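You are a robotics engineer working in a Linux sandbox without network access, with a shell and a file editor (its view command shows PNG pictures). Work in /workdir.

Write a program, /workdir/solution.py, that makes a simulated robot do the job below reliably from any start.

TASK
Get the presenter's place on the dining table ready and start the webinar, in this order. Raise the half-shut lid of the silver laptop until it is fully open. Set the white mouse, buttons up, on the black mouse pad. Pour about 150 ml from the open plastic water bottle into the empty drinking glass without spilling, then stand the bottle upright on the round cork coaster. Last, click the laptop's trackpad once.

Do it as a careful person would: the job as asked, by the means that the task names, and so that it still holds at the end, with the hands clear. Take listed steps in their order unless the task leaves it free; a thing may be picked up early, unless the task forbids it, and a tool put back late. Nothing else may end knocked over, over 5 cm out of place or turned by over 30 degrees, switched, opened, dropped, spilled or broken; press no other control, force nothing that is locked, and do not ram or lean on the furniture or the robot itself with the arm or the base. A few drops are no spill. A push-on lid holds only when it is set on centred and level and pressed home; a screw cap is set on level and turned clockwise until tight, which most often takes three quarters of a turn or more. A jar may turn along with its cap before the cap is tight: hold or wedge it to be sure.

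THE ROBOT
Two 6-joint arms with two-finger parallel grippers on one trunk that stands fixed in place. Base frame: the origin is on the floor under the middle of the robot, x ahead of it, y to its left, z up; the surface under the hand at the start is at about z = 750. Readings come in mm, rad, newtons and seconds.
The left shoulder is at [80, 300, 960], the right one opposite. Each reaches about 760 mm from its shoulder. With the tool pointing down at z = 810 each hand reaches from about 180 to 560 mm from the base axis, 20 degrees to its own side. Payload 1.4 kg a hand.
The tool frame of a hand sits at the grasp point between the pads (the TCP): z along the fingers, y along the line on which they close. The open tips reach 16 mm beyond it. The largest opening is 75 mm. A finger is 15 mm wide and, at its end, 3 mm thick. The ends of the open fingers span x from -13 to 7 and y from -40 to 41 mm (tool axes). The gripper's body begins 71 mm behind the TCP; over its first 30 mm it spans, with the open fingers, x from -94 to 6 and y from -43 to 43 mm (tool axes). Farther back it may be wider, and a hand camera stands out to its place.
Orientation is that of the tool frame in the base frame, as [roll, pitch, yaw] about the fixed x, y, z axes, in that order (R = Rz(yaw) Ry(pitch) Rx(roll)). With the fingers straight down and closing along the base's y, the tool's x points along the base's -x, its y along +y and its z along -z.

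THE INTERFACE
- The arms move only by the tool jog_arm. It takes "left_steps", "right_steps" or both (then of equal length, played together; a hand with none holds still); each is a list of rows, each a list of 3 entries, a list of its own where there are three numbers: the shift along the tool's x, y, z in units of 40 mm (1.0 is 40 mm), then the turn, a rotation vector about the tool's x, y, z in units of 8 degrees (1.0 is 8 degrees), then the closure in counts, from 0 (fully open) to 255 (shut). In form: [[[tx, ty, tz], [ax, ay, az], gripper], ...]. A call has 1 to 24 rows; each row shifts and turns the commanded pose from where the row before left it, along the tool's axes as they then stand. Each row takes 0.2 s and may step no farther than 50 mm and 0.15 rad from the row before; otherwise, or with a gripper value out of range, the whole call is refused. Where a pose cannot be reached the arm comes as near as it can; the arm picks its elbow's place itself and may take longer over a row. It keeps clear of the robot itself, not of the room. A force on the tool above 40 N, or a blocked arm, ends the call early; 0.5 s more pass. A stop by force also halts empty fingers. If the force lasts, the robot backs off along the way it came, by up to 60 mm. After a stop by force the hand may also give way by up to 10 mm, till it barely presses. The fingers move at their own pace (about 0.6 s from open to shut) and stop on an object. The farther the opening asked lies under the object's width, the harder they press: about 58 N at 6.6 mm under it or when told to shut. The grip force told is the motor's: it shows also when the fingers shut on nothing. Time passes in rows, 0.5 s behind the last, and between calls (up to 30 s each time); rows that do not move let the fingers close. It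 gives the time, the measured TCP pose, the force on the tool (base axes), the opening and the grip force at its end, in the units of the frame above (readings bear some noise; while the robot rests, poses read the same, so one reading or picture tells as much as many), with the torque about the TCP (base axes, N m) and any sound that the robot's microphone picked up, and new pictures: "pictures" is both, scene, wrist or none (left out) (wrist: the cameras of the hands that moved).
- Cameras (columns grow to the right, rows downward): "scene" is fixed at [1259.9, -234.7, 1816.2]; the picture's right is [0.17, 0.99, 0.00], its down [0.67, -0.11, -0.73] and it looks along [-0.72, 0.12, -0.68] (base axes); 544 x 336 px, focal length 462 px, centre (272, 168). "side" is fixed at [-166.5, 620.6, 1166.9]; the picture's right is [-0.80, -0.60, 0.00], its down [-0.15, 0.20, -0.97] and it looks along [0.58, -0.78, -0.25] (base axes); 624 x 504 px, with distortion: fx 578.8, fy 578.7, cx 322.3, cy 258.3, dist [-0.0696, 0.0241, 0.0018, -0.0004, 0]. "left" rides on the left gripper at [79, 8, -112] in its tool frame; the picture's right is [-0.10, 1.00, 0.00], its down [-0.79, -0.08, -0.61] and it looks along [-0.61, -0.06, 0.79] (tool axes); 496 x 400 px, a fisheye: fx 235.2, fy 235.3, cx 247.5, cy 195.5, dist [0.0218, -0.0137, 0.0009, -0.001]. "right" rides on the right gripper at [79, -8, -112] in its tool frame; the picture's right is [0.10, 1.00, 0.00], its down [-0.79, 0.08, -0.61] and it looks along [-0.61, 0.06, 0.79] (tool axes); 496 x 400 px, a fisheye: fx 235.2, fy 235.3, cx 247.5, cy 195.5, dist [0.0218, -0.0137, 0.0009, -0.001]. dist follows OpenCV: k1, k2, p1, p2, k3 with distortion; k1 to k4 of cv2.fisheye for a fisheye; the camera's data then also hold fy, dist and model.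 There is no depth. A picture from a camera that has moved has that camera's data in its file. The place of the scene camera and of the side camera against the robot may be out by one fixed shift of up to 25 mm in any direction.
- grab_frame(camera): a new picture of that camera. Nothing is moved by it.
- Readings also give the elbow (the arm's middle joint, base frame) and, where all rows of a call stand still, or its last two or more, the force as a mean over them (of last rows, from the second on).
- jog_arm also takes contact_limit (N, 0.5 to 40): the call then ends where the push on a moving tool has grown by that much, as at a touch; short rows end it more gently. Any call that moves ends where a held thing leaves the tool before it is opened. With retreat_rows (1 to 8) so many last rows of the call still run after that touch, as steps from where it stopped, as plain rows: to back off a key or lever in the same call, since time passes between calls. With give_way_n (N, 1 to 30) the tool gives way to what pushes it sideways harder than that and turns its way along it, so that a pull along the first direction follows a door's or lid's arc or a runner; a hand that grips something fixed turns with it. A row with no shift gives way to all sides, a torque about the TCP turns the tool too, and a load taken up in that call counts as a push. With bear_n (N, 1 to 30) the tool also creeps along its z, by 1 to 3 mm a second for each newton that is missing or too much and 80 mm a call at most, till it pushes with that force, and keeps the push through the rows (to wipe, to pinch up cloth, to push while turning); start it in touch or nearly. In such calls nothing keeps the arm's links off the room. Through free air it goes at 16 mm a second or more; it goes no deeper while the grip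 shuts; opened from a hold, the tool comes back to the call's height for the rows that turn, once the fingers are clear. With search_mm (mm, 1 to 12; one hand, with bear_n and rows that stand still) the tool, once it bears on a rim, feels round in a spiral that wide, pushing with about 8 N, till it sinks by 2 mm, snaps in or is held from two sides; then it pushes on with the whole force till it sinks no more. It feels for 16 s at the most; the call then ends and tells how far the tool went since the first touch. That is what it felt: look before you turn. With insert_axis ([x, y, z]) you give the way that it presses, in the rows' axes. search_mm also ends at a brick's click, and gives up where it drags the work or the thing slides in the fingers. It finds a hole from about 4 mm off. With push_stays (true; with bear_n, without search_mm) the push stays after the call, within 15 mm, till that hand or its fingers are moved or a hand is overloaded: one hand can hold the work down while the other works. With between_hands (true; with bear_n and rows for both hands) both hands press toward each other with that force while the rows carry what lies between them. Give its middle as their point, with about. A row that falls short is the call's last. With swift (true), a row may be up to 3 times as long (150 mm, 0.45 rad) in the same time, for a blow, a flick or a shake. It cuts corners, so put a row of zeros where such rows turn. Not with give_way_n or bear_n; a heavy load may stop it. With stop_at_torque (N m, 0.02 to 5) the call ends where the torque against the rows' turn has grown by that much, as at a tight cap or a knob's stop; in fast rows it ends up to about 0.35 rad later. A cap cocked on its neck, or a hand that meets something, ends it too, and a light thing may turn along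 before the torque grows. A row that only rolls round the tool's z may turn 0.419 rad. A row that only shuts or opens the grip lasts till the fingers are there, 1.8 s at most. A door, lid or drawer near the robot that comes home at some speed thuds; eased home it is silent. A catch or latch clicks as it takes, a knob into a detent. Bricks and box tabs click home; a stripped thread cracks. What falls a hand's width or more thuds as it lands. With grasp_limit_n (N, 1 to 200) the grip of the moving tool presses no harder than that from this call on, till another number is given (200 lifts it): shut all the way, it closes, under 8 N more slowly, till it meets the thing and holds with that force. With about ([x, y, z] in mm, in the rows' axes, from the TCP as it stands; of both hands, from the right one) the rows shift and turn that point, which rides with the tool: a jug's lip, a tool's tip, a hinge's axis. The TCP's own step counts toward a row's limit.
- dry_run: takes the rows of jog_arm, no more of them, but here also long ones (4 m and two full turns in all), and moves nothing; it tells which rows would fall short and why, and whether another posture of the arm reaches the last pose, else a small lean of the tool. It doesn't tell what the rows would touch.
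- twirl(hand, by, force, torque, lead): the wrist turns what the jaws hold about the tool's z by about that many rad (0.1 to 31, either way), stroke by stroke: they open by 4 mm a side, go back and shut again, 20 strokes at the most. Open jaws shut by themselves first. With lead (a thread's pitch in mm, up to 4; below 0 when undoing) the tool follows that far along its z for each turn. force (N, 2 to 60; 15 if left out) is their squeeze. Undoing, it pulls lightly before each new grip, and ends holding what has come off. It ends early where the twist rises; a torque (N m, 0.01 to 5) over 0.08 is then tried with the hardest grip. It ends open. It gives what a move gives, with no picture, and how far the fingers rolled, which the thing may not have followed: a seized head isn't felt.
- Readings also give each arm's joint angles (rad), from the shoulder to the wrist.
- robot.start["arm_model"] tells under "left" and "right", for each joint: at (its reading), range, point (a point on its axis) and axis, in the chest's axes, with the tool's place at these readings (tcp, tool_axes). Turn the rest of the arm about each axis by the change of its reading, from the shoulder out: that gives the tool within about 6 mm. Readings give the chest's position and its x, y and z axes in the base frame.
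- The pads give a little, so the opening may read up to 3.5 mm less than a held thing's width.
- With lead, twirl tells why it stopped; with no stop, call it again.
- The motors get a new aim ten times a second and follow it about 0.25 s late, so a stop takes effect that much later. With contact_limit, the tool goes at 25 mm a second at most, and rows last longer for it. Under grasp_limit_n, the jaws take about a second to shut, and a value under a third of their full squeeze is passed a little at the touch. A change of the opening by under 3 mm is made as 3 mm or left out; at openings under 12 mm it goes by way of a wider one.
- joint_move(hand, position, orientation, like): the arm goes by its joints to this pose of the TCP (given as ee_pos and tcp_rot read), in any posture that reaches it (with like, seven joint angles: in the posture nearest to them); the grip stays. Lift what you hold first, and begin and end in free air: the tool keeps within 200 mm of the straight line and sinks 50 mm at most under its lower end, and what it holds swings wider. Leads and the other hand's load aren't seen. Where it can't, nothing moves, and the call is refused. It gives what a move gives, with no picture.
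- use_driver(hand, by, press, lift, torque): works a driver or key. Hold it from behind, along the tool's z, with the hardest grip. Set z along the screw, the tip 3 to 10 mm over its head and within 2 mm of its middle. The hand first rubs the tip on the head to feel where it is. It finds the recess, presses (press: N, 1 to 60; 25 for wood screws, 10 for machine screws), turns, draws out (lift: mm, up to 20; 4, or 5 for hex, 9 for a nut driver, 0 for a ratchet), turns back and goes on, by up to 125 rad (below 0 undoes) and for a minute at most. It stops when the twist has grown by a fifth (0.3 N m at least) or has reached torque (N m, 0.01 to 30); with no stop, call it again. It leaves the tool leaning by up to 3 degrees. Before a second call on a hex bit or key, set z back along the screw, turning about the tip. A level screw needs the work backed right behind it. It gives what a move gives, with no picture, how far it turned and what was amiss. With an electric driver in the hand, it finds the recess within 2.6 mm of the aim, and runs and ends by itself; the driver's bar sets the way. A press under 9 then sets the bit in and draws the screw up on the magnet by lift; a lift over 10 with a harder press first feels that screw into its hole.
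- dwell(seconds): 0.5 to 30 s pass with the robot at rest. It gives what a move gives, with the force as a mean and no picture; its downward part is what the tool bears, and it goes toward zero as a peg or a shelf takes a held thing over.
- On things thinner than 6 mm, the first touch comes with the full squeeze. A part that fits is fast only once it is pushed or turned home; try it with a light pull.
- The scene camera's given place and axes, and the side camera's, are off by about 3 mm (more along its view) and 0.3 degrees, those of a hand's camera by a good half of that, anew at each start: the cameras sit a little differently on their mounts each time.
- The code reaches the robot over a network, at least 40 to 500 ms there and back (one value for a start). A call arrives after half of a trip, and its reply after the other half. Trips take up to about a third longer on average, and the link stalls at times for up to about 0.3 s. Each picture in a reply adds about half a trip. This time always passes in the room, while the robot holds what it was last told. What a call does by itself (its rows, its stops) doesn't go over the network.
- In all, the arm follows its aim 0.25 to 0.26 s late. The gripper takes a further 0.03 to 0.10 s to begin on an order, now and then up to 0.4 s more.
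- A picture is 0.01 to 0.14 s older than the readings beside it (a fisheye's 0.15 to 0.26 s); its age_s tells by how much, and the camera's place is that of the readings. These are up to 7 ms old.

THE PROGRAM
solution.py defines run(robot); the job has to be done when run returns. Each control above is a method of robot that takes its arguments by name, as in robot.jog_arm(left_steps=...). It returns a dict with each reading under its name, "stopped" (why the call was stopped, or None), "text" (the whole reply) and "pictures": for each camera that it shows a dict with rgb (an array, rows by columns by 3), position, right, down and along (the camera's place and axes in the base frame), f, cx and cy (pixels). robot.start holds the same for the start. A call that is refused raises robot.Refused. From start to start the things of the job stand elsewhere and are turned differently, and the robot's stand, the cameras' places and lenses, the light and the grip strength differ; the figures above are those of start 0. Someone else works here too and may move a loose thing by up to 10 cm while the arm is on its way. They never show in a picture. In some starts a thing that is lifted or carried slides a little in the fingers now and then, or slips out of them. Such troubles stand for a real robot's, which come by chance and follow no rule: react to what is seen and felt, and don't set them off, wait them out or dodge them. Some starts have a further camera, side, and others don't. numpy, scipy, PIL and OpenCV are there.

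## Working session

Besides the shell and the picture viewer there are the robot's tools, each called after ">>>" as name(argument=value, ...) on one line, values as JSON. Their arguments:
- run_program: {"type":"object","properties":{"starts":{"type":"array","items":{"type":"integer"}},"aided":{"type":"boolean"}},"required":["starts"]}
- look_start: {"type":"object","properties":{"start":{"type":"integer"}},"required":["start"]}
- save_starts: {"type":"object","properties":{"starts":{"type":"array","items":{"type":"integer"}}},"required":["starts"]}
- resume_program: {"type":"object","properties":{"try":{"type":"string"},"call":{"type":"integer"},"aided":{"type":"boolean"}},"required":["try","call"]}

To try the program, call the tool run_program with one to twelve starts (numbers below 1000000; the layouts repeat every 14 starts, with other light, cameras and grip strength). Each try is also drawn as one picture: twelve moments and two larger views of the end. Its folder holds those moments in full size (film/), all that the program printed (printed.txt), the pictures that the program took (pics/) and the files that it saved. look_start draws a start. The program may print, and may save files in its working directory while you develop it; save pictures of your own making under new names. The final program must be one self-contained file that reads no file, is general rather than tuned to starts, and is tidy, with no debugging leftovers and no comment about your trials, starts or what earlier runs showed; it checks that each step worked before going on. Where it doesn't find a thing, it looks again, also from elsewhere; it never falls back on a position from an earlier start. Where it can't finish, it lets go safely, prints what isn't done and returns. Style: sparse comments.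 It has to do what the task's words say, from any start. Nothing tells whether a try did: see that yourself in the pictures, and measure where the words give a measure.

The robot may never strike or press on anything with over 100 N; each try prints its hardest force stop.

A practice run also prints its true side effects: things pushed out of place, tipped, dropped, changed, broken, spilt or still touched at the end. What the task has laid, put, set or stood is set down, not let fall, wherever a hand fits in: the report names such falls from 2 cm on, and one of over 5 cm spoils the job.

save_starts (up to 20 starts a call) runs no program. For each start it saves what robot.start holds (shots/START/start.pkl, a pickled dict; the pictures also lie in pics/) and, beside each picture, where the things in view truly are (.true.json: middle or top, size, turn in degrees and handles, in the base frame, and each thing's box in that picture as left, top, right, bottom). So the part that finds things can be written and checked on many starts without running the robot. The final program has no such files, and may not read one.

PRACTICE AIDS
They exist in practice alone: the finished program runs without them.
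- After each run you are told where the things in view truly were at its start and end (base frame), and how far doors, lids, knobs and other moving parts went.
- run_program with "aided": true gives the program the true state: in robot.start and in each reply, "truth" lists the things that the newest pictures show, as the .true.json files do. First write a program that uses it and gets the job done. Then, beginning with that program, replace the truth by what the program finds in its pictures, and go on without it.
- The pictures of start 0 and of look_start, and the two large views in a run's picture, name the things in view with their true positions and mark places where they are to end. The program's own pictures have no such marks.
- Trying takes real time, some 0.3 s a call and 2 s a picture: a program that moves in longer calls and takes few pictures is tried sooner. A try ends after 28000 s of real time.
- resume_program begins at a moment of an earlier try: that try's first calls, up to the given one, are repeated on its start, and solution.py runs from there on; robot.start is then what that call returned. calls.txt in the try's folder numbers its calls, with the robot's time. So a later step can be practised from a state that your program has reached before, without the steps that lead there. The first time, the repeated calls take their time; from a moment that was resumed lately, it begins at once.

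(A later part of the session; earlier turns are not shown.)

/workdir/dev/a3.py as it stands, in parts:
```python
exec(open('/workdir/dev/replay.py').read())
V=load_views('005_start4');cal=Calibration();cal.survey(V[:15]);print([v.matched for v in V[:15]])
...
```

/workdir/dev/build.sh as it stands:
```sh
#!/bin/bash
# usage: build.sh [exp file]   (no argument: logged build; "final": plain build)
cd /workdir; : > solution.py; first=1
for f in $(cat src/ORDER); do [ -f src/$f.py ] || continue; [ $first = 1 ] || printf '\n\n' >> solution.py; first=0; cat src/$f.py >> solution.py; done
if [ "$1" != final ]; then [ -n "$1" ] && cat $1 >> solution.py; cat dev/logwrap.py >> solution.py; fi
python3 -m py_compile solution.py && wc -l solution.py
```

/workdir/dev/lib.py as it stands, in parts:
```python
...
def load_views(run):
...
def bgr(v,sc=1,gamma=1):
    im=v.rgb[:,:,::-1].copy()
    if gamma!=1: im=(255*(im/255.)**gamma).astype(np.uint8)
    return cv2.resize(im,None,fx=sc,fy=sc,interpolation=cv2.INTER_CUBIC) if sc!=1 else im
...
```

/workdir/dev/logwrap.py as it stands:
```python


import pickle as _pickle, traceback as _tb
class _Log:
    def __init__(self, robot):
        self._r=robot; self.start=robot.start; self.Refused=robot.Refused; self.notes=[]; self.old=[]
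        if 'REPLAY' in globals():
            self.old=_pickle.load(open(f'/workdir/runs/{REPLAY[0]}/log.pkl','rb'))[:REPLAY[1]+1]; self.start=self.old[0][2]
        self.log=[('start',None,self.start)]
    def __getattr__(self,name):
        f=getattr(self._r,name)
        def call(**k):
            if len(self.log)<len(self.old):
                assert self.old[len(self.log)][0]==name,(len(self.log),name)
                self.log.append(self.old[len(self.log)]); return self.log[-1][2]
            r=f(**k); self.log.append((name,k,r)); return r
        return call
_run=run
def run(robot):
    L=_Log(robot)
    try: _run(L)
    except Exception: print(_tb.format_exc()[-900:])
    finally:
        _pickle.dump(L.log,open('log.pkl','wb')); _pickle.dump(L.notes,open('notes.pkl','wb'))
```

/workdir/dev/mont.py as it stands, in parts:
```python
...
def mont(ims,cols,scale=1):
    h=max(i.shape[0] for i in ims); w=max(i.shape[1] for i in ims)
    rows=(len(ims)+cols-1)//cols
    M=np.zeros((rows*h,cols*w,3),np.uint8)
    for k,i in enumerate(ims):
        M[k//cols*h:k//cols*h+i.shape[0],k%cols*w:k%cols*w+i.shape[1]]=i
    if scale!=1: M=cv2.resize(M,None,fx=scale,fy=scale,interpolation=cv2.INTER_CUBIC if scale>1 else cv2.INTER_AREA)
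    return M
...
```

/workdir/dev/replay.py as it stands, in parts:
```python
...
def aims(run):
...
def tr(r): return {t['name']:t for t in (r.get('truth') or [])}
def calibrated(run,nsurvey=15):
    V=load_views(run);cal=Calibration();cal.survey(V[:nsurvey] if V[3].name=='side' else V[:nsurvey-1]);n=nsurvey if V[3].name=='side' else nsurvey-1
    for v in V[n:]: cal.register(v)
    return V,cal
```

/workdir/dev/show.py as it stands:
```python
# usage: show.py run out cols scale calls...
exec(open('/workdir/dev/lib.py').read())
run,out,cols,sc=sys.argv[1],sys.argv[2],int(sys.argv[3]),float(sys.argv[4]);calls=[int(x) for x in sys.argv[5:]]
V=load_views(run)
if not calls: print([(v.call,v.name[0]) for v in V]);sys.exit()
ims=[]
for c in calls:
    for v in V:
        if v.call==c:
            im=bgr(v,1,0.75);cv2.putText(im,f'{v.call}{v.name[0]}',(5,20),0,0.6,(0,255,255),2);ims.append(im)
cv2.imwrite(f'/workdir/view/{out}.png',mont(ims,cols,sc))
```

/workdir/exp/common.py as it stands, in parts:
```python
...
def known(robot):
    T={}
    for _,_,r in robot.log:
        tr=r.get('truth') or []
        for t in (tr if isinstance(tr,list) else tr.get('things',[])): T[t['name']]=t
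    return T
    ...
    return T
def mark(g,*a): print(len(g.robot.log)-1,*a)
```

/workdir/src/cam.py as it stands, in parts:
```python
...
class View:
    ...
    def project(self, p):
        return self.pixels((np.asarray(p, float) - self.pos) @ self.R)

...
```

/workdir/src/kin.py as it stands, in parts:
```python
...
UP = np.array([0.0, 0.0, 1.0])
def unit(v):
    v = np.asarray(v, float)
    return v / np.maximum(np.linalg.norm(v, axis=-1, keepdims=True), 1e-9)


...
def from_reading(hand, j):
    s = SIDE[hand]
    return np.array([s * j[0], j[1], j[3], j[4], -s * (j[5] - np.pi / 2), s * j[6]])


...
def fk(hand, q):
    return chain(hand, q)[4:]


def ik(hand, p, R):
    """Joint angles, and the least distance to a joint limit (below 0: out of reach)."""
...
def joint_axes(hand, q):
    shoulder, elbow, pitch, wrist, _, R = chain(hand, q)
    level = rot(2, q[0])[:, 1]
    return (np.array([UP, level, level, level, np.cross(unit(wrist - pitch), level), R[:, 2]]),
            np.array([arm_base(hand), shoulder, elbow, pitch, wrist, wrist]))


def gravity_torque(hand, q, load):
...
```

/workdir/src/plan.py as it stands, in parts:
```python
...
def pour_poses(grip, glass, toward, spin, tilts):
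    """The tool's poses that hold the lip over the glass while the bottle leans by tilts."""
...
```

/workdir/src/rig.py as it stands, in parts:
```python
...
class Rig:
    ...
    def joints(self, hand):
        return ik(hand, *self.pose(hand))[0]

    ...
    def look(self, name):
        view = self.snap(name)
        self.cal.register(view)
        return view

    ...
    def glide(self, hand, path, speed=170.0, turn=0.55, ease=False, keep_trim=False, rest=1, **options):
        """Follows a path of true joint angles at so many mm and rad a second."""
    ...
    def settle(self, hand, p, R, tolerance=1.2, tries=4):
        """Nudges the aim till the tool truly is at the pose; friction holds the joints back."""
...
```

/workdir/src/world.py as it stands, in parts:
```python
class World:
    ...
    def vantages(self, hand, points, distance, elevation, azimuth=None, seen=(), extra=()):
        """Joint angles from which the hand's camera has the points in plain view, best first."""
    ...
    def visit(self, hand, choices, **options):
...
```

View /workdir/view/a.png

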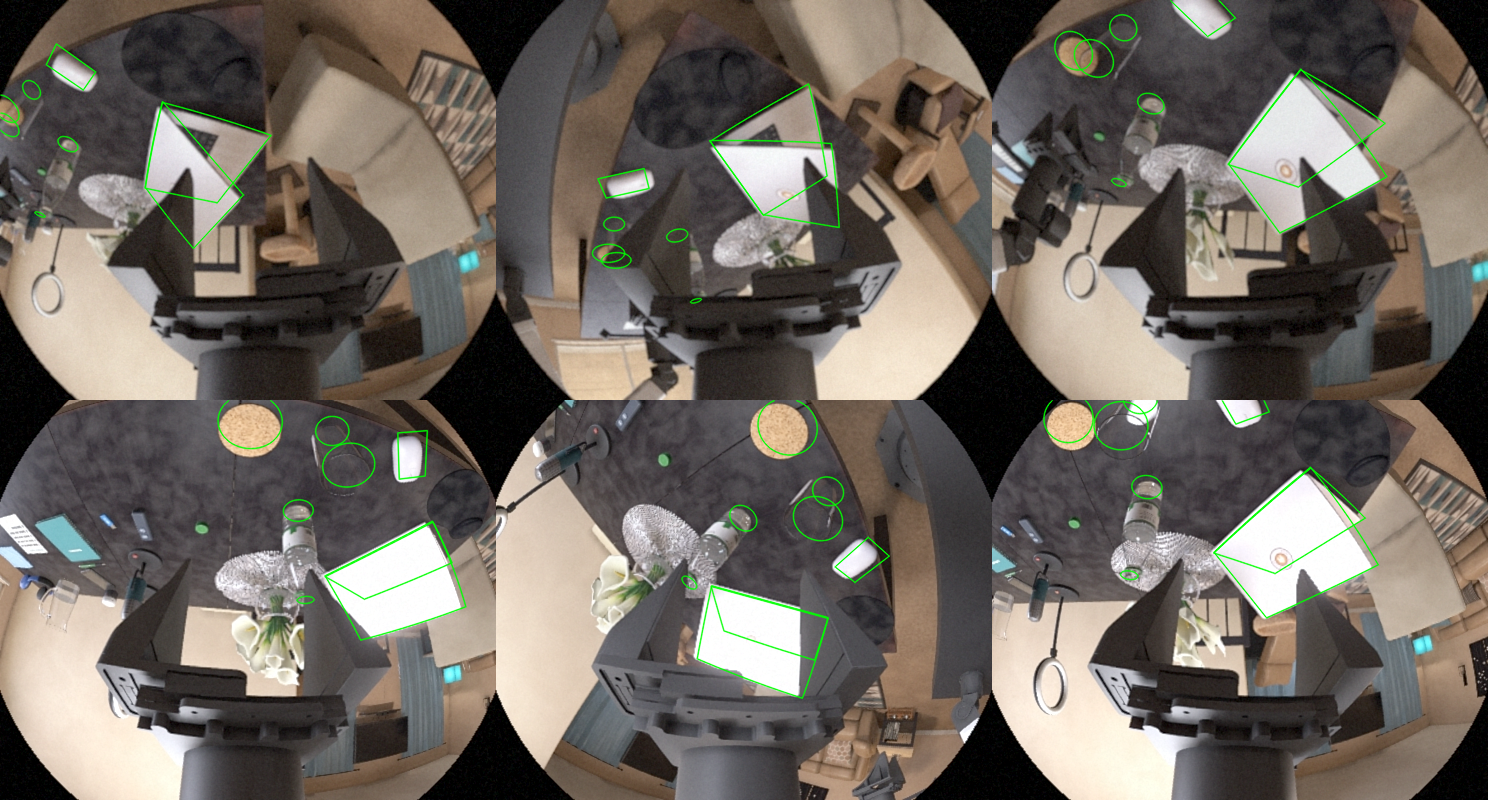

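```bash
cd /workdir; python3 dev/show.py 005_start4 a 2 1.3 57 58 63 64
```

```text
(no output)
```

View /workdir/view/a.png

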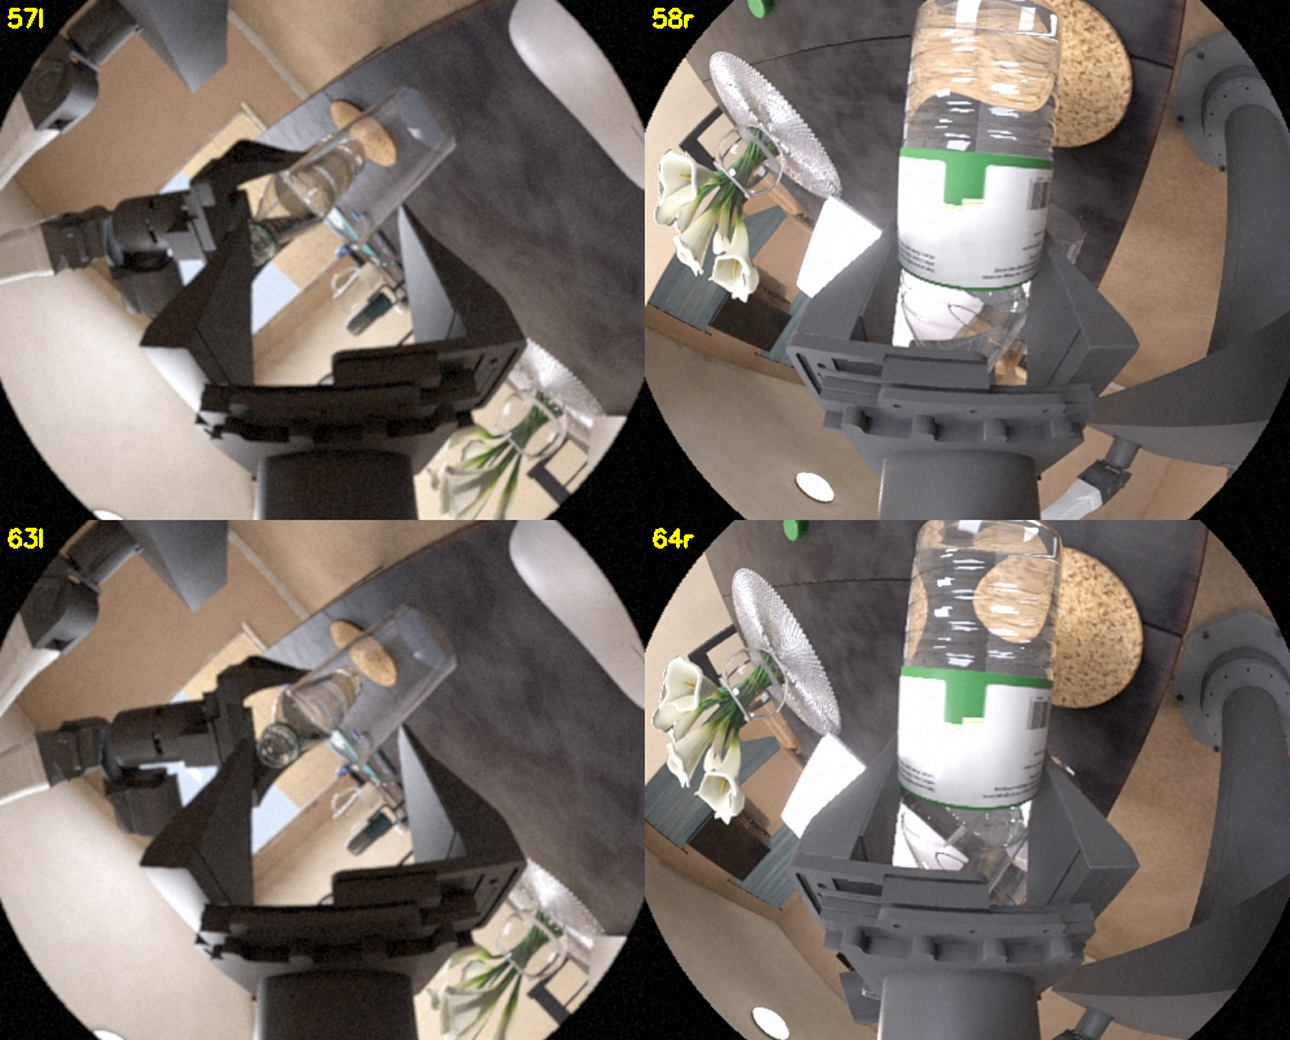

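```bash
cd /workdir; cat exp/e4.py > exp/e5.py; cat >> exp/e5.py <<'EOF'
    gl=W.glass+[8,-3,0]
    for t in range(60,100,2):
        P,R=pour_poses(grip,gl,toward,spin,np.radians(t));g.glide(h,[g.joints(h),ik(h,P[0],R[0])[0]],60,0.15,keep_trim=True)
        e=g.settle(h,P[0],R[0],2.5,2); r=robot.dwell(seconds=1.0);g.look(o)
        T=known(robot);mark(g,t,round(e,1),T['water bottle']['tilt'],r['time_s'],r['right_mean force'],r['right_wrist_torque'],[l for l in r['text'].split('\n') if 'ound' in l or 'icro' in l],{k:v for k,v in T['drinking glass'].items() if k not in('name','centre','size','yaw','tilt','foot_top_z')})
        if t==86: break
REPLAY=('005_start4',64)
EOF
sed -i 's/^    print(g.read\[.text.\].*$//; s/^def mark(g,\*a): print/def mark(g,*a): len(g.robot.log)>len(getattr(g.robot,"old",[])) and print/' exp/e5.py exp/common.py; cat exp/common.py exp/e5.py > exp/_t.py; dev/build.sh exp/_t.py; tail -5 runs/005_start4/calls.txt | cut -c1-200
```

```text
881 solution.py
60 98.7 s grab_frame
61 99.2 s grab_frame
62 101.3 s jog_arm
63 101.6 s grab_frame
64 102.1 s grab_frame
```

>>> resume_program(try="005_start4", call=64, aided=true)

```text
start 4: the program ran to its end; ended at 174 s after 49 calls; force stops 0; side effects: water bottle tipped; water bottle is still touched; picture: runs/006_start4/film.png
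truly, at the start (base frame, mm): laptop lid middle [646.0, 111.0, 847.0], turned to 44.8 degrees (shut 0.0, open 105.0); computer mouse middle [326.0, -26.0, 764.0], turned -59.0 degrees; mouse pad middle [374.0, 202.0, 762.0], turned 0.0 degrees; water bottle middle [532.0, -190.0, 856.0], turned 126.0 degrees; drinking glass middle [340.0, -179.0, 805.0], turned 161.0 degrees; cork coaster middle [349.0, -312.0, 753.0], turned 30.0 degrees; trackpad middle [701.0, 209.0, 765.0], slid to -0.0 (shut 0.0, open 1.0); right arrow key middle [556.0, 215.0, 764.0], slid to -0.0 (shut 0.0, open 2.0); backslash key middle [528.0, 165.0, 764.0], slid to -0.0 (shut 0.0, open 2.0); enter key middle [543.0, 178.0, 764.0], slid to -0.0 (shut 0.0, open 2.0); right shift key middle [557.0, 192.0, 764.0], slid to -0.0 (shut 0.0, open 2.0); down arrow key middle [573.0, 205.0, 764.0], slid to -0.0 (shut 0.0, open 2.0); delete key middle [523.0, 145.0, 764.0], slid to -0.0 (shut 0.0, open 2.0); quote key middle [566.0, 165.0, 764.0], slid to -0.0 (shut 0.0, open 2.0); up arrow key middle [589.0, 196.0, 764.0], slid to -0.0 (shut 0.0, open 2.0); slash key middle [584.0, 177.0, 764.0], slid to -0.0 (shut 0.0, open 2.0)
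truly, at the end (base frame, mm): laptop lid middle [646.0, 111.0, 847.0], turned to 44.8 degrees (shut 0.0, open 105.0); computer mouse middle [326.0, -26.0, 764.0], turned -59.0 degrees; mouse pad middle [374.0, 202.0, 762.0], turned 0.0 degrees; water bottle middle [373.0, -294.0, 879.0], turned -167.0 degrees; drinking glass middle [341.0, -179.0, 805.0], turned 164.0 degrees; cork coaster middle [349.0, -312.0, 753.0], turned 30.0 degrees; trackpad middle [701.0, 209.0, 765.0], slid to -0.0 (shut 0.0, open 1.0); right mouse button middle [356.0, -26.0, 767.0], slid to -0.0 (shut 0.0, open 1.0); mouse wheel middle [348.0, -13.0, 768.0], turned to 0.0 degrees (shut 0.0, open 360.0); left mouse button middle [340.0, 1.0, 767.0], slid to -0.0 (shut 0.0, open 1.0); lid middle [600.0, -400.0, 756.0], turned 0.0 degrees; backslash key middle [528.0, 165.0, 764.0], slid to -0.0 (shut 0.0, open 2.0); slide clicker middle [600.0, -550.0, 759.0], turned 0.0 degrees; clicker back button middle [606.0, -550.0, 768.0], slid to -0.0 (shut 0.0, open 2.0); left bracket key middle [561.0, 146.0, 764.0], slid to -0.0 (shut 0.0, open 2.0); O key middle [595.0, 127.0, 764.0], slid to -0.0 (shut 0.0, open 2.0)
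truly, parts that move: laptop lid turns from 0 (shut) to 105 (open) degrees: 44.8 at the start, 44.8 to 44.8 on the way, 44.8 at the end; trackpad slides from 0 (shut) to 1 (open) mm: -0 at the start, -0 to -0 on the way, -0 at the end; right arrow key slides from 0 (shut) to 2 (open) mm: -0 at the start, -0 to -0 on the way, -0 at the end; backslash key slides from 0 (shut) to 2 (open) mm: -0 at the start, -0 to -0 on the way, -0 at the end; enter key slides from 0 (shut) to 2 (open) mm: -0 at the start, -0 to -0 on the way, -0 at the end; right shift key slides from 0 (shut) to 2 (open) mm: -0 at the start, -0 to -0 on the way, -0 at the end; down arrow key slides from 0 (shut) to 2 (open) mm: -0 at the start, -0 to -0 on the way, -0 at the end; delete key slides from 0 (shut) to 2 (open) mm: -0 at the start, -0 to -0 on the way, -0 at the end
[95, 63, 47, 66, 43, 36, 58, 45, 21, 81, 71, 73, 49, 71, 96]
{'name': 'water bottle', 'centre': [532.0, -190.0, 856.0], 'size': [64.0, 64.0, 213.0], 'yaw': 126.0, 'tilt': 0, 'foot_top_z': [750.0, 963.0]} {'name': 'drinking glass', 'centre': [340.0, -179.0, 805.0], 'size': [72.0, 70.0, 110.0], 'yaw': 161.0, 'tilt': 0, 'foot_top_z': [750.0, 860.0]}
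2.0033740024638576
gap 62.3 35.3
62.3 35.0 [-0.3, -1.7, 0.8]
{'name': 'water bottle', 'centre': [528.0, -182.0, 857.0], 'size': [64.0, 64.0, 213.0], 'yaw': 133.0, 'tilt': 1, 'foot_top_z': [750.0, 964.0]}
{'name': 'water bottle', 'centre': [512.0, -184.0, 879.0], 'size': [64.0, 64.0, 213.0], 'yaw': 132.0, 'tilt': 7, 'foot_top_z': [768.0, 990.0]}
18.28672129716765 [105. -45.]
45 True
69 60 1.2 58 113.0 [-2.83, 0.49, -3.44] [0.12, 0.09, -0.03] [] {}
73 62 1.6 61 118.6 [-0.82, -1.03, -1.21] [0.18, 0.15, -0.03] [] {}
76 64 0.5 62 122.8 [-0.36, -0.87, -1.71] [0.14, 0.12, -0.02] [] {}
79 66 0.6 64 127.0 [-0.06, -1.04, -2.53] [0.16, 0.06, 0.0] [] {}
84 68 1.6 67 133.7 [-0.1, -0.93, -6.4] [0.1, 0.04, 0.0] [] {}
87 70 1.0 68 137.9 [-1.05, -0.97, -5.41] [0.17, 0.07, 0.04] [] {}
90 72 1.8 70 142.1 [-0.6, -1.04, -6.27] [0.15, 0.03, 0.03] [] {}
95 74 2.2 73 148.8 [-1.28, -0.67, -1.75] [0.11, 0.13, 0.02] [] {}
98 76 1.2 74 153.0 [-0.76, -0.99, -2.29] [0.19, 0.09, -0.03] [] {}
101 78 1.4 76 157.2 [2.41, -0.23, -4.93] [0.17, 0.07, -0.03] [] {}
104 80 1.9 79 161.4 [0.69, -0.31, -4.67] [0.15, 0.08, -0.06] [] {}
107 82 1.9 80 165.4 [0.51, -1.09, -5.87] [0.15, 0.01, 0.0] [] {}
110 84 0.8 82 169.4 [0.59, -0.45, -6.05] [0.15, 0.01, 0.0] [] {}
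113 86 2.0 85 173.6 [-1.53, -0.92, -3.76] [0.12, 0.15, -0.02] [] {}
```

```bash
cd /workdir; cat > dev/a4.py <<'EOF'
exec(open('/workdir/dev/replay.py').read())
V=[v for v in load_views('006_start4') if v.call>64]
ims=[]
for v in V[2:]:
    im=cv2.resize(bgr(v,1,0.7)[45:225,185:365],None,fx=2,fy=2,interpolation=cv2.INTER_CUBIC)[::-1,::-1].copy();cv2.putText(im,str(tr(v.reading).get('water bottle',{}).get('tilt',v.call)),(5,20),0,0.6,(0,255,255),2);ims.append(im)
cv2.imwrite('view/a.png',mont(ims,4))
EOF
python3 dev/a4.py; ls runs/006_start4 runs/006_start4/film; tail -c 1500 runs/006_start4/printed.txt | head -3
```

```text
runs/006_start4:
calls.txt
film
film.png
log.pkl
notes.pkl
pics
printed.txt
solution.py

runs/006_start4/film:
00_0s.png
01_14s.png
02_25s.png
03_50s.png
04_63s.png
05_74s.png
06_92s.png
07_109s.png
08_123s.png
09_146s.png
10_164s.png
11_174s.png
26.0, 'tilt': 0, 'foot_top_z': [750.0, 963.0]} {'name': 'drinking glass', 'centre': [340.0, -179.0, 805.0], 'size': [72.0, 70.0, 110.0], 'yaw': 161.0, 'tilt': 0, 'foot_top_z': [750.0, 860.0]}
2.0033740024638576
gap 62.3 35.3
```

View /workdir/view/a.png

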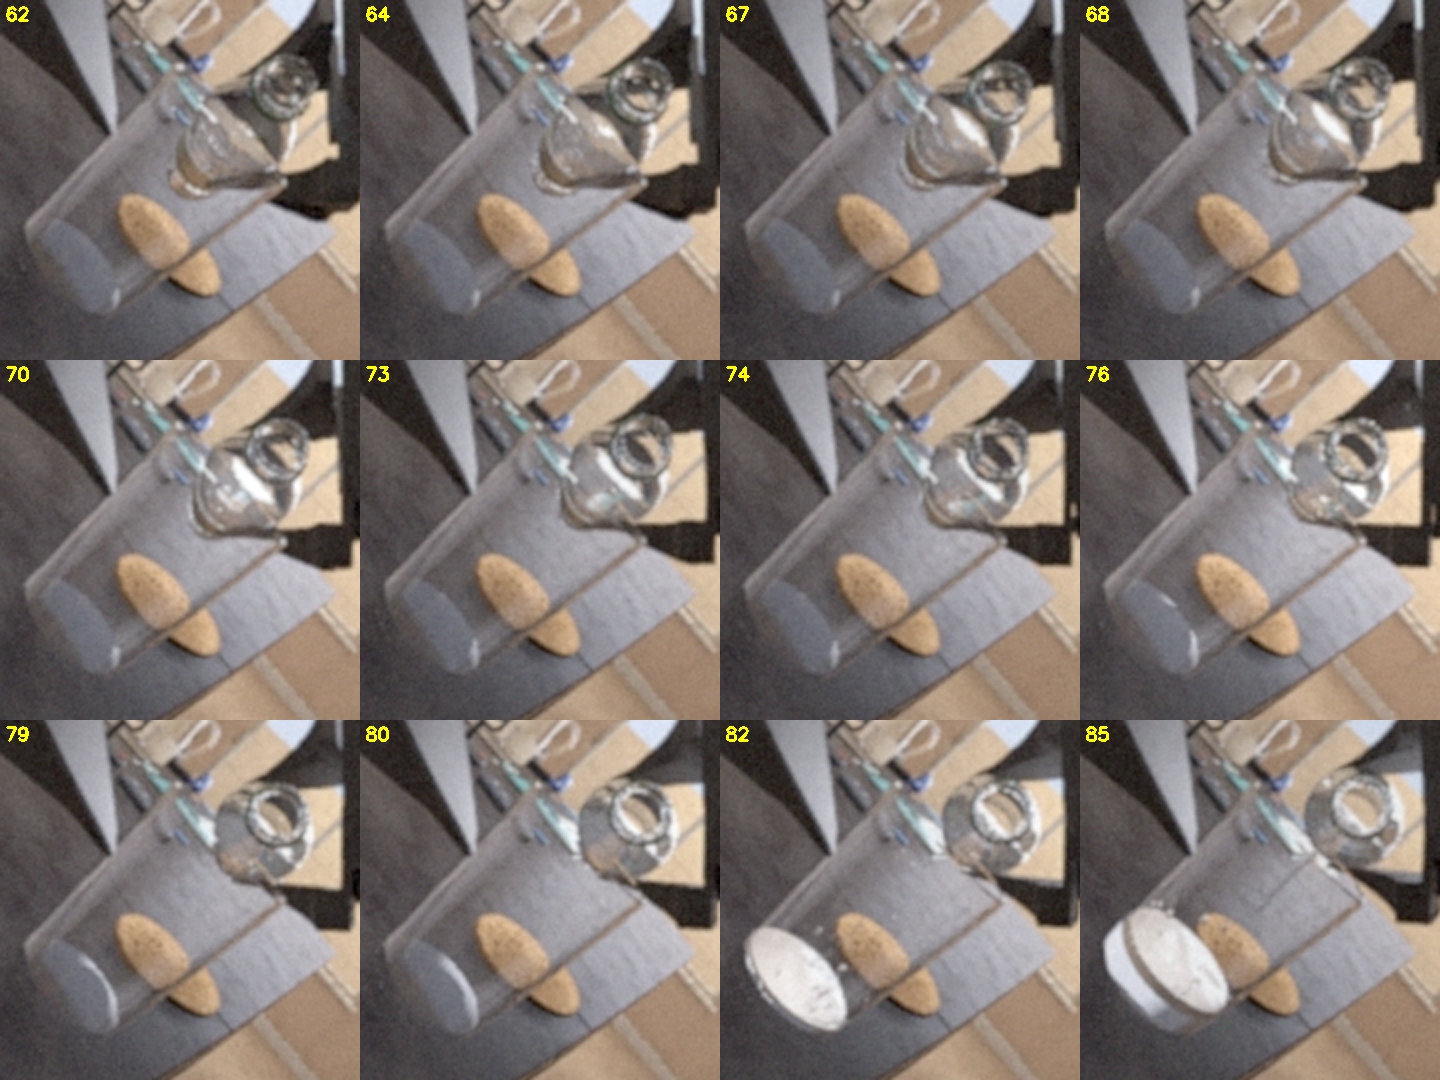

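```bash
cd /workdir; python3 - <<'EOF'
s=open('exp/e5.py').read()
s=s.replace("if t==86: break","if t==92: break").replace("REPLAY=('005_start4',64)","""    for k in range(3): r=robot.dwell(seconds=2.0);g.look(o)
    g.glide(h,[g.joints(h)]+list(ik(h,*pour_poses(grip,gl,toward,spin,np.radians(np.linspace(92,60,5)[1:])))[0]),100,0.3,keep_trim=True); g.look(o)
    g.glide(h,[g.joints(h)]+list(ik(h,*pour_poses(grip,gl,toward,spin,np.radians(np.linspace(60,0,5)[1:])))[0]),100,0.3,keep_trim=True); g.look(o)
    for dist,el,az in((200,0.3,None),(200,0.6,None),(200,0.9,None),(200,0.5,(0.6,0.3)),(300,0.1,None)):
        W.visit(o,W.vantages(o,pts[:3],dist,el,az,seen=('glass',))); v=g.look(o); mark(g,v.pos-gl,v.matched)
    g.look('scene');g.look('side')
REPLAY=('006_start4',113)""")
open('exp/e6.py','w').write(s)
EOF
cat exp/common.py exp/e6.py > exp/_t.py; dev/build.sh exp/_t.py; tail -3 runs/006_start4/calls.txt
```

```text
887 solution.py
111 171.8 s jog_arm
112 173.6 s dwell
113 173.9 s grab_frame
```

>>> resume_program(try="006_start4", call=113, aided=true)

```text
start 4: the program ran to its end; ended at 242 s after 33 calls; force stops 0; side effects: water bottle is still touched; picture: runs/007_start4/film.png
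truly, at the start (base frame, mm): laptop lid middle [646.0, 111.0, 847.0], turned to 44.8 degrees (shut 0.0, open 105.0); computer mouse middle [326.0, -26.0, 764.0], turned -59.0 degrees; mouse pad middle [374.0, 202.0, 762.0], turned 0.0 degrees; water bottle middle [532.0, -190.0, 856.0], turned 126.0 degrees; drinking glass middle [340.0, -179.0, 805.0], turned 161.0 degrees; cork coaster middle [349.0, -312.0, 753.0], turned 30.0 degrees; trackpad middle [701.0, 209.0, 765.0], slid to -0.0 (shut 0.0, open 1.0); right arrow key middle [556.0, 215.0, 764.0], slid to -0.0 (shut 0.0, open 2.0); backslash key middle [528.0, 165.0, 764.0], slid to -0.0 (shut 0.0, open 2.0); enter key middle [543.0, 178.0, 764.0], slid to -0.0 (shut 0.0, open 2.0); right shift key middle [557.0, 192.0, 764.0], slid to -0.0 (shut 0.0, open 2.0); down arrow key middle [573.0, 205.0, 764.0], slid to -0.0 (shut 0.0, open 2.0); delete key middle [523.0, 145.0, 764.0], slid to -0.0 (shut 0.0, open 2.0); quote key middle [566.0, 165.0, 764.0], slid to -0.0 (shut 0.0, open 2.0); up arrow key middle [589.0, 196.0, 764.0], slid to -0.0 (shut 0.0, open 2.0); slash key middle [584.0, 177.0, 764.0], slid to -0.0 (shut 0.0, open 2.0)
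truly, at the end (base frame, mm): laptop lid middle [646.0, 111.0, 847.0], turned to 44.8 degrees (shut 0.0, open 105.0); computer mouse middle [326.0, -26.0, 764.0], turned -59.0 degrees; mouse pad middle [374.0, 202.0, 762.0], turned 0.0 degrees; water bottle middle [370.0, -268.0, 887.0], turned 159.0 degrees; drinking glass middle [341.0, -179.0, 805.0], turned 164.0 degrees; cork coaster middle [349.0, -312.0, 753.0], turned 30.0 degrees; trackpad middle [701.0, 209.0, 765.0], slid to -0.0 (shut 0.0, open 1.0); left mouse button middle [340.0, 1.0, 767.0], slid to -0.0 (shut 0.0, open 1.0); mouse wheel middle [348.0, -13.0, 768.0], turned to 0.0 degrees (shut 0.0, open 360.0); right mouse button middle [356.0, -26.0, 767.0], slid to -0.0 (shut 0.0, open 1.0); lid middle [600.0, -400.0, 756.0], turned 0.0 degrees; backslash key middle [528.0, 165.0, 764.0], slid to -0.0 (shut 0.0, open 2.0); left bracket key middle [561.0, 146.0, 764.0], slid to -0.0 (shut 0.0, open 2.0); enter key middle [543.0, 178.0, 764.0], slid to -0.0 (shut 0.0, open 2.0); quote key middle [566.0, 165.0, 764.0], slid to -0.0 (shut 0.0, open 2.0); O key middle [595.0, 127.0, 764.0], slid to -0.0 (shut 0.0, open 2.0)
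truly, parts that move: laptop lid turns from 0 (shut) to 105 (open) degrees: 44.8 at the start, 44.8 to 44.8 on the way, 44.8 at the end; trackpad slides from 0 (shut) to 1 (open) mm: -0 at the start, -0 to -0 on the way, -0 at the end; right arrow key slides from 0 (shut) to 2 (open) mm: -0 at the start, -0 to -0 on the way, -0 at the end; backslash key slides from 0 (shut) to 2 (open) mm: -0 at the start, -0 to -0 on the way, -0 at the end; enter key slides from 0 (shut) to 2 (open) mm: -0 at the start, -0 to -0 on the way, -0 at the end; right shift key slides from 0 (shut) to 2 (open) mm: -0 at the start, -0 to -0 on the way, -0 at the end; down arrow key slides from 0 (shut) to 2 (open) mm: -0 at the start, -0 to -0 on the way, -0 at the end; delete key slides from 0 (shut) to 2 (open) mm: -0 at the start, -0 to -0 on the way, -0 at the end
[95, 63, 47, 66, 43, 36, 58, 45, 21, 81, 71, 73, 49, 71, 96]
{'name': 'water bottle', 'centre': [532.0, -190.0, 856.0], 'size': [64.0, 64.0, 213.0], 'yaw': 126.0, 'tilt': 0, 'foot_top_z': [750.0, 963.0]} {'name': 'drinking glass', 'centre': [340.0, -179.0, 805.0], 'size': [72.0, 70.0, 110.0], 'yaw': 161.0, 'tilt': 0, 'foot_top_z': [750.0, 860.0]}
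2.0033740024638576
gap 62.3 35.3
62.3 35.0 [-0.3, -1.7, 0.8]
{'name': 'water bottle', 'centre': [528.0, -182.0, 857.0], 'size': [64.0, 64.0, 213.0], 'yaw': 133.0, 'tilt': 1, 'foot_top_z': [750.0, 964.0]}
{'name': 'water bottle', 'centre': [512.0, -184.0, 879.0], 'size': [64.0, 64.0, 213.0], 'yaw': 132.0, 'tilt': 7, 'foot_top_z': [768.0, 990.0]}
18.28672129716765 [105. -45.]
45 True
118 88 4.8 87 188.7 [0.87, 0.21, -2.13] [0.07, 0.11, -0.03] [] {}
121 90 1.5 88 192.7 [0.9, -0.89, -2.38] [0.07, 0.06, 0.06] [] {}
124 92 1.3 91 196.5 [-1.03, -1.69, -3.33] [0.1, 0.05, 0.04] [] {}
136 [-131.79  171.01  102.03] 16
138 [-131.32  126.85  202.1 ] 46
140 [-66.13 138.66 220.38] 53
142 [127.9  142.67 177.08] 26
144 [-123.72  276.21   81.56] 11
```

```bash
cd /workdir; cat > dev/a4.py <<'EOF'
exec(open('/workdir/dev/replay.py').read())
V,cal=calibrated('007_start4');c=np.array([347,-182,805.])
def upright(v,c,size=(150,170),px=0.5,gamma=0.7):
    d=unit(c-v.pos);r=unit(np.cross(d,UP));u=np.cross(r,d)
    a,b=np.meshgrid(np.arange(-size[0]/2,size[0]/2,px),np.arange(size[1]/2,-size[1]/2,-px))
    uv=v.project(c+a[...,None]*r+b[...,None]*u).astype(np.float32)
    return cv2.remap(bgr(v,1,gamma),uv,None,cv2.INTER_CUBIC)
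ims=[]
for v in V:
    if v.call>=113:
        im=upright(v,c+[0,0,10]);cv2.putText(im,f"{v.call} {tr(v.reading).get('water bottle',{}).get('tilt','')}",(5,20),0,0.6,(0,255,255),2);ims.append(im)
cv2.imwrite('view/a.png',mont(ims,5))
EOF
python3 dev/a4.py
```

```text
(no output)
```

View /workdir/view/a.png

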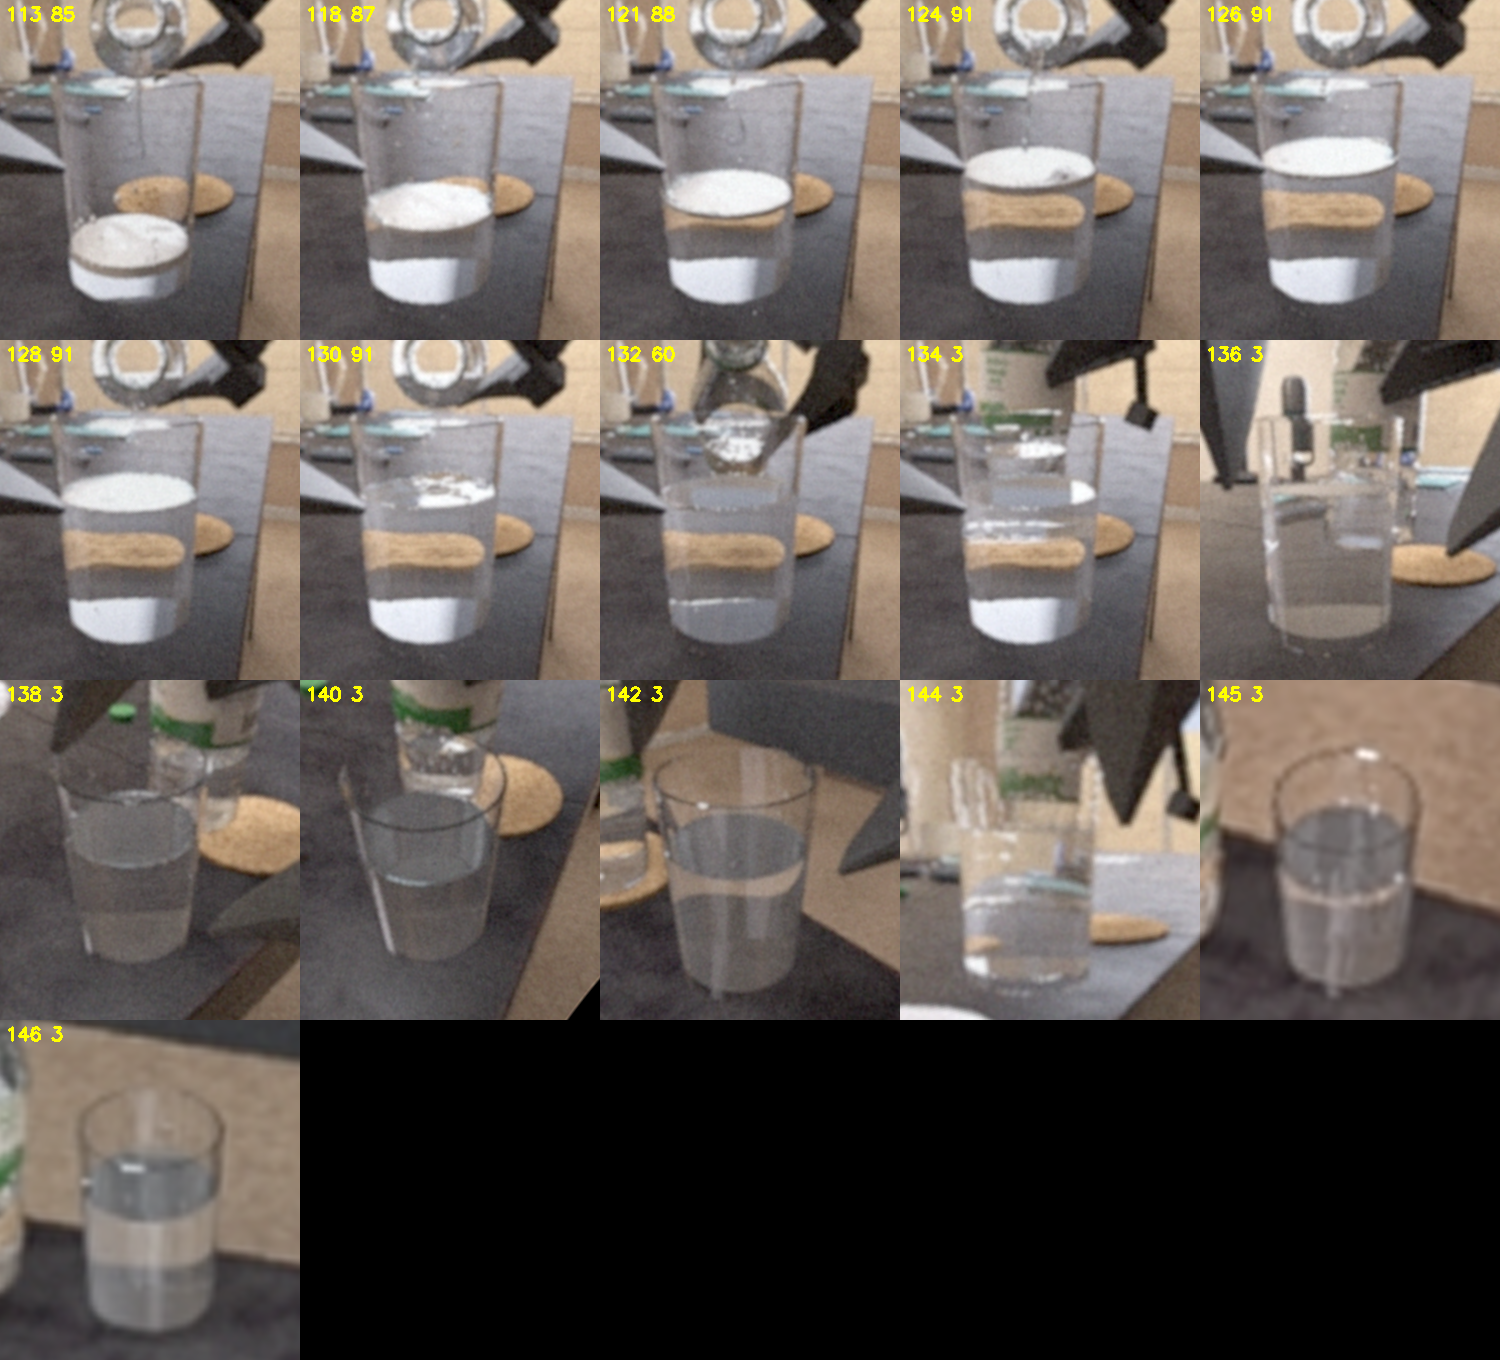

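```bash
cd /workdir; cat > dev/a5.py <<'EOF'
exec(open('/workdir/dev/replay.py').read())
D=[]
for run in('007_start4','004_start9'):
  for n,h,a,t,r,k in aims(run):
    q=from_reading(h,r[h+'_joint angles']);dq=ik(h,*a)[0]-ik(h,*t)[0]
    ax,pt=joint_axes(h,q);tcp=fk(h,q)[0]
    F=np.array(r[h+'_contact_force']);M=np.array(r[h+'_wrist_torque'])
    tau=(ax*(np.cross((tcp-pt)/1000,F)+M)).sum(1)
    g1=gravity_torque(h,q,1)-gravity_torque(h,q,0)
    D.append(np.r_[n if run[2]=='7' and h=='right' else 0,dq,tau,g1])
D=np.array(D)
for j in range(6):
    x,y=D[:,1+j],-D[:,7+j];k=(x*y).sum()/(x*x).sum();print(j,'kp',round(k,1),'res',np.std(y-k*x).round(3),'tau sd free',np.std(y[D[:,0]<37]).round(2),'dq sd free',np.degrees(np.std(x[D[:,0]<37])).round(2))
for lo,hi in((46,104),(122,140)):
    s=(D[:,0]>=lo)&(D[:,0]<=hi)
    for j in range(1,6): print(lo,j,'mass',((D[s,7+j]*D[s,13+j]).sum()/(D[s,13+j]**2).sum()).round(3),'arm',D[s,13+j].mean().round(2),'tau sd',D[s,7+j].std().round(2))
EOF
python3 dev/a5.py
```

```text
0 kp 36.7 res 0.32 tau sd free 0.29 dq sd free 0.29
1 kp 49.3 res 0.67 tau sd free 0.47 dq sd free 0.49
2 kp 98.8 res 0.666 tau sd free 1.07 dq sd free 0.5
3 kp 10.6 res 0.594 tau sd free 0.71 dq sd free 0.37
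4 kp 4.9 res 0.171 tau sd free 0.14 dq sd free 0.37
5 kp 9.9 res 0.088 tau sd free 0.1 dq sd free 0.35
46 1 mass 0.46 arm 2.88 tau sd 0.76
46 2 mass 0.492 arm 2.92 tau sd 0.78
46 3 mass 0.542 arm 1.28 tau sd 0.39
46 4 mass 0.531 arm 0.1 tau sd 0.28
46 5 mass 0.884 arm 0.21 tau sd 0.09
122 1 mass 0.327 arm 2.77 tau sd 0.51
122 2 mass 0.456 arm 2.75 tau sd 0.41
122 3 mass 0.521 arm 1.06 tau sd 0.17
122 4 mass -0.025 arm -0.12 tau sd 0.07
122 5 mass 0.693 arm 0.16 tau sd 0.04
```

```bash
cd /workdir; cat >> dev/a5.py <<'EOF'
KP=np.array([80,80,80,10,10,10.])
print('---')
for lo,hi in((46,104),(122,140)):
    s=(D[:,0]>=lo)&(D[:,0]<=hi)
    for j in range(1,6): print(lo,j,'mass from dq',(-(KP[j]*D[s,1+j]*D[s,13+j]).sum()/(D[s,13+j]**2).sum()).round(3))
for r in D[(D[:,0]>25)][::2]: print(int(r[0]),np.round(-KP*r[1:7],2),np.round(r[7:13],2),np.round(r[13:],1))
EOF
python3 dev/a5.py | sed -n '/---/,$p'
```

```text
---
46 1 mass from dq 0.473
46 2 mass from dq 0.305
46 3 mass from dq 0.496
46 4 mass from dq 0.62
46 5 mass from dq 0.81
122 1 mass from dq 0.415
122 2 mass from dq 0.263
122 3 mass from dq 0.264
122 4 mass from dq 0.302
122 5 mass from dq 0.54
26 [-0.11 -0.31 -0.93  0.05 -0.06  0.08] [-0.38 -0.57 -0.74 -0.12  0.05  0.08] [ 0.   2.   2.   0.1 -1.  -0.1]
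30 [ 0.26 -0.34 -0.74  0.1  -0.08  0.03] [ 0.51 -0.67 -0.03 -0.08  0.34  0.18] [ 0.   3.8  3.   1.7 -0.4 -0. ]
32 [ 0.38 -0.11 -0.91  0.08 -0.15  0.06] [ 0.06 -0.02 -0.26 -0.09 -0.05  0.  ] [ 0.   3.8  3.   1.7 -0.4 -0. ]
35 [-0.29 -0.88  0.18  0.11  0.01 -0.05] [-0.22 -0.26  0.61  0.15  0.14 -0.01] [ 0.   4.3  3.1  1.8 -0.3 -0. ]
38 [-1.1  -0.54  0.23 -0.07 -0.06 -0.05] [-0.63 -0.17  0.52  0.13 -0.05 -0.02] [ 0.   4.6  3.1  1.8 -0.3 -0. ]
40 [-1.   -0.42 -0.21 -0.09 -0.27 -0.07] [-0.42 -0.26 -0.14 -0.12 -0.15 -0.05] [ 0.   4.6  3.1  1.8 -0.3 -0. ]
43 [-0.94 -0.32 -0.36 -0.15 -0.25 -0.1 ] [-0.81 -0.27 -0.02 -0.05 -0.19 -0.09] [ 0.   4.6  3.1  1.8 -0.3 -0. ]
46 [ 0.    2.98  1.44  0.68 -0.1   0.01] [0.76 3.91 3.41 1.65 0.01 0.04] [ 0.   4.4  3.3  1.7 -0.3 -0. ]
53 [-0.19  1.75  0.32  0.46 -0.23  0.15] [-0.84  1.15  0.65  0.08 -0.65  0.05] [ 0.   2.6  2.7  0.8 -0.7  0.1]
59 [-0.67  0.9  -0.01  0.74  0.12  0.11] [-0.62  0.38  0.21  0.15 -0.26  0.06] [ 0.   2.6  2.9  1.1 -0.1  0.2]
65 [-0.13  0.61  1.47  0.75  0.01  0.2 ] [-0.33  1.16  2.07  1.09 -0.08  0.31] [0.  2.8 2.9 1.2 0.1 0.2]
67 [0.1  1.16 1.23 0.72 0.11 0.2 ] [0.25 1.4  2.16 1.07 0.26 0.3 ] [0.  2.9 3.  1.3 0.1 0.2]
71 [-0.13  1.06  0.57  0.67  0.16  0.22] [-0.7   0.45  0.8   0.48 -0.23  0.16] [0.  2.9 3.  1.3 0.1 0.2]
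77 [-0.51  0.96  0.78  0.64  0.24  0.24] [-0.3   0.83  1.05  0.53  0.02  0.2 ] [0.  2.9 2.9 1.4 0.2 0.2]
81 [-0.38  1.88  1.37  0.59  0.22  0.2 ] [-0.42  1.51  1.48  0.71  0.02  0.15] [0.  2.9 2.9 1.4 0.3 0.2]
85 [-0.89  1.76  1.59  0.62  0.32  0.2 ] [-0.46  1.77  2.39  1.15  0.06  0.3 ] [0.  2.9 3.  1.4 0.3 0.3]
91 [-0.66  1.74  1.07  0.66  0.33  0.19] [-0.47  1.45  1.45  0.68  0.11  0.23] [0.  2.9 3.  1.4 0.4 0.3]
93 [-0.65  0.63  0.84  0.73  0.34  0.15] [-0.27  0.65  0.84  0.44  0.01  0.12] [0.  2.9 3.  1.4 0.4 0.3]
99 [-0.81  1.62  0.9   0.61  0.38  0.23] [-0.19  1.26  0.69  0.29  0.34  0.18] [0.  2.9 3.  1.4 0.5 0.3]
105 [-0.57  1.83  1.46  0.59  0.38  0.23] [-0.36  2.1   2.21  0.98  0.37  0.28] [0.  2.8 3.  1.4 0.6 0.3]
111 [-0.37  1.28  1.55  0.6   0.38  0.23] [-0.65  1.47  1.88  0.86  0.08  0.25] [0.  2.8 3.  1.4 0.7 0.3]
115 [-0.28  1.03  1.11  0.57  0.23  0.14] [-0.75  1.4   2.12  1.   -0.05  0.22] [0.  2.8 3.  1.3 0.7 0.3]
119 [-0.47  1.39  0.62  0.38  0.3   0.18] [-0.31  0.73  0.64  0.27  0.19  0.12] [0.  2.8 3.  1.3 0.7 0.3]
131 [ 0.38  1.7   1.21  0.25 -0.04  0.09] [0.23 1.45 1.54 0.71 0.21 0.15] [0.  2.9 3.  1.4 0.1 0.2]
```

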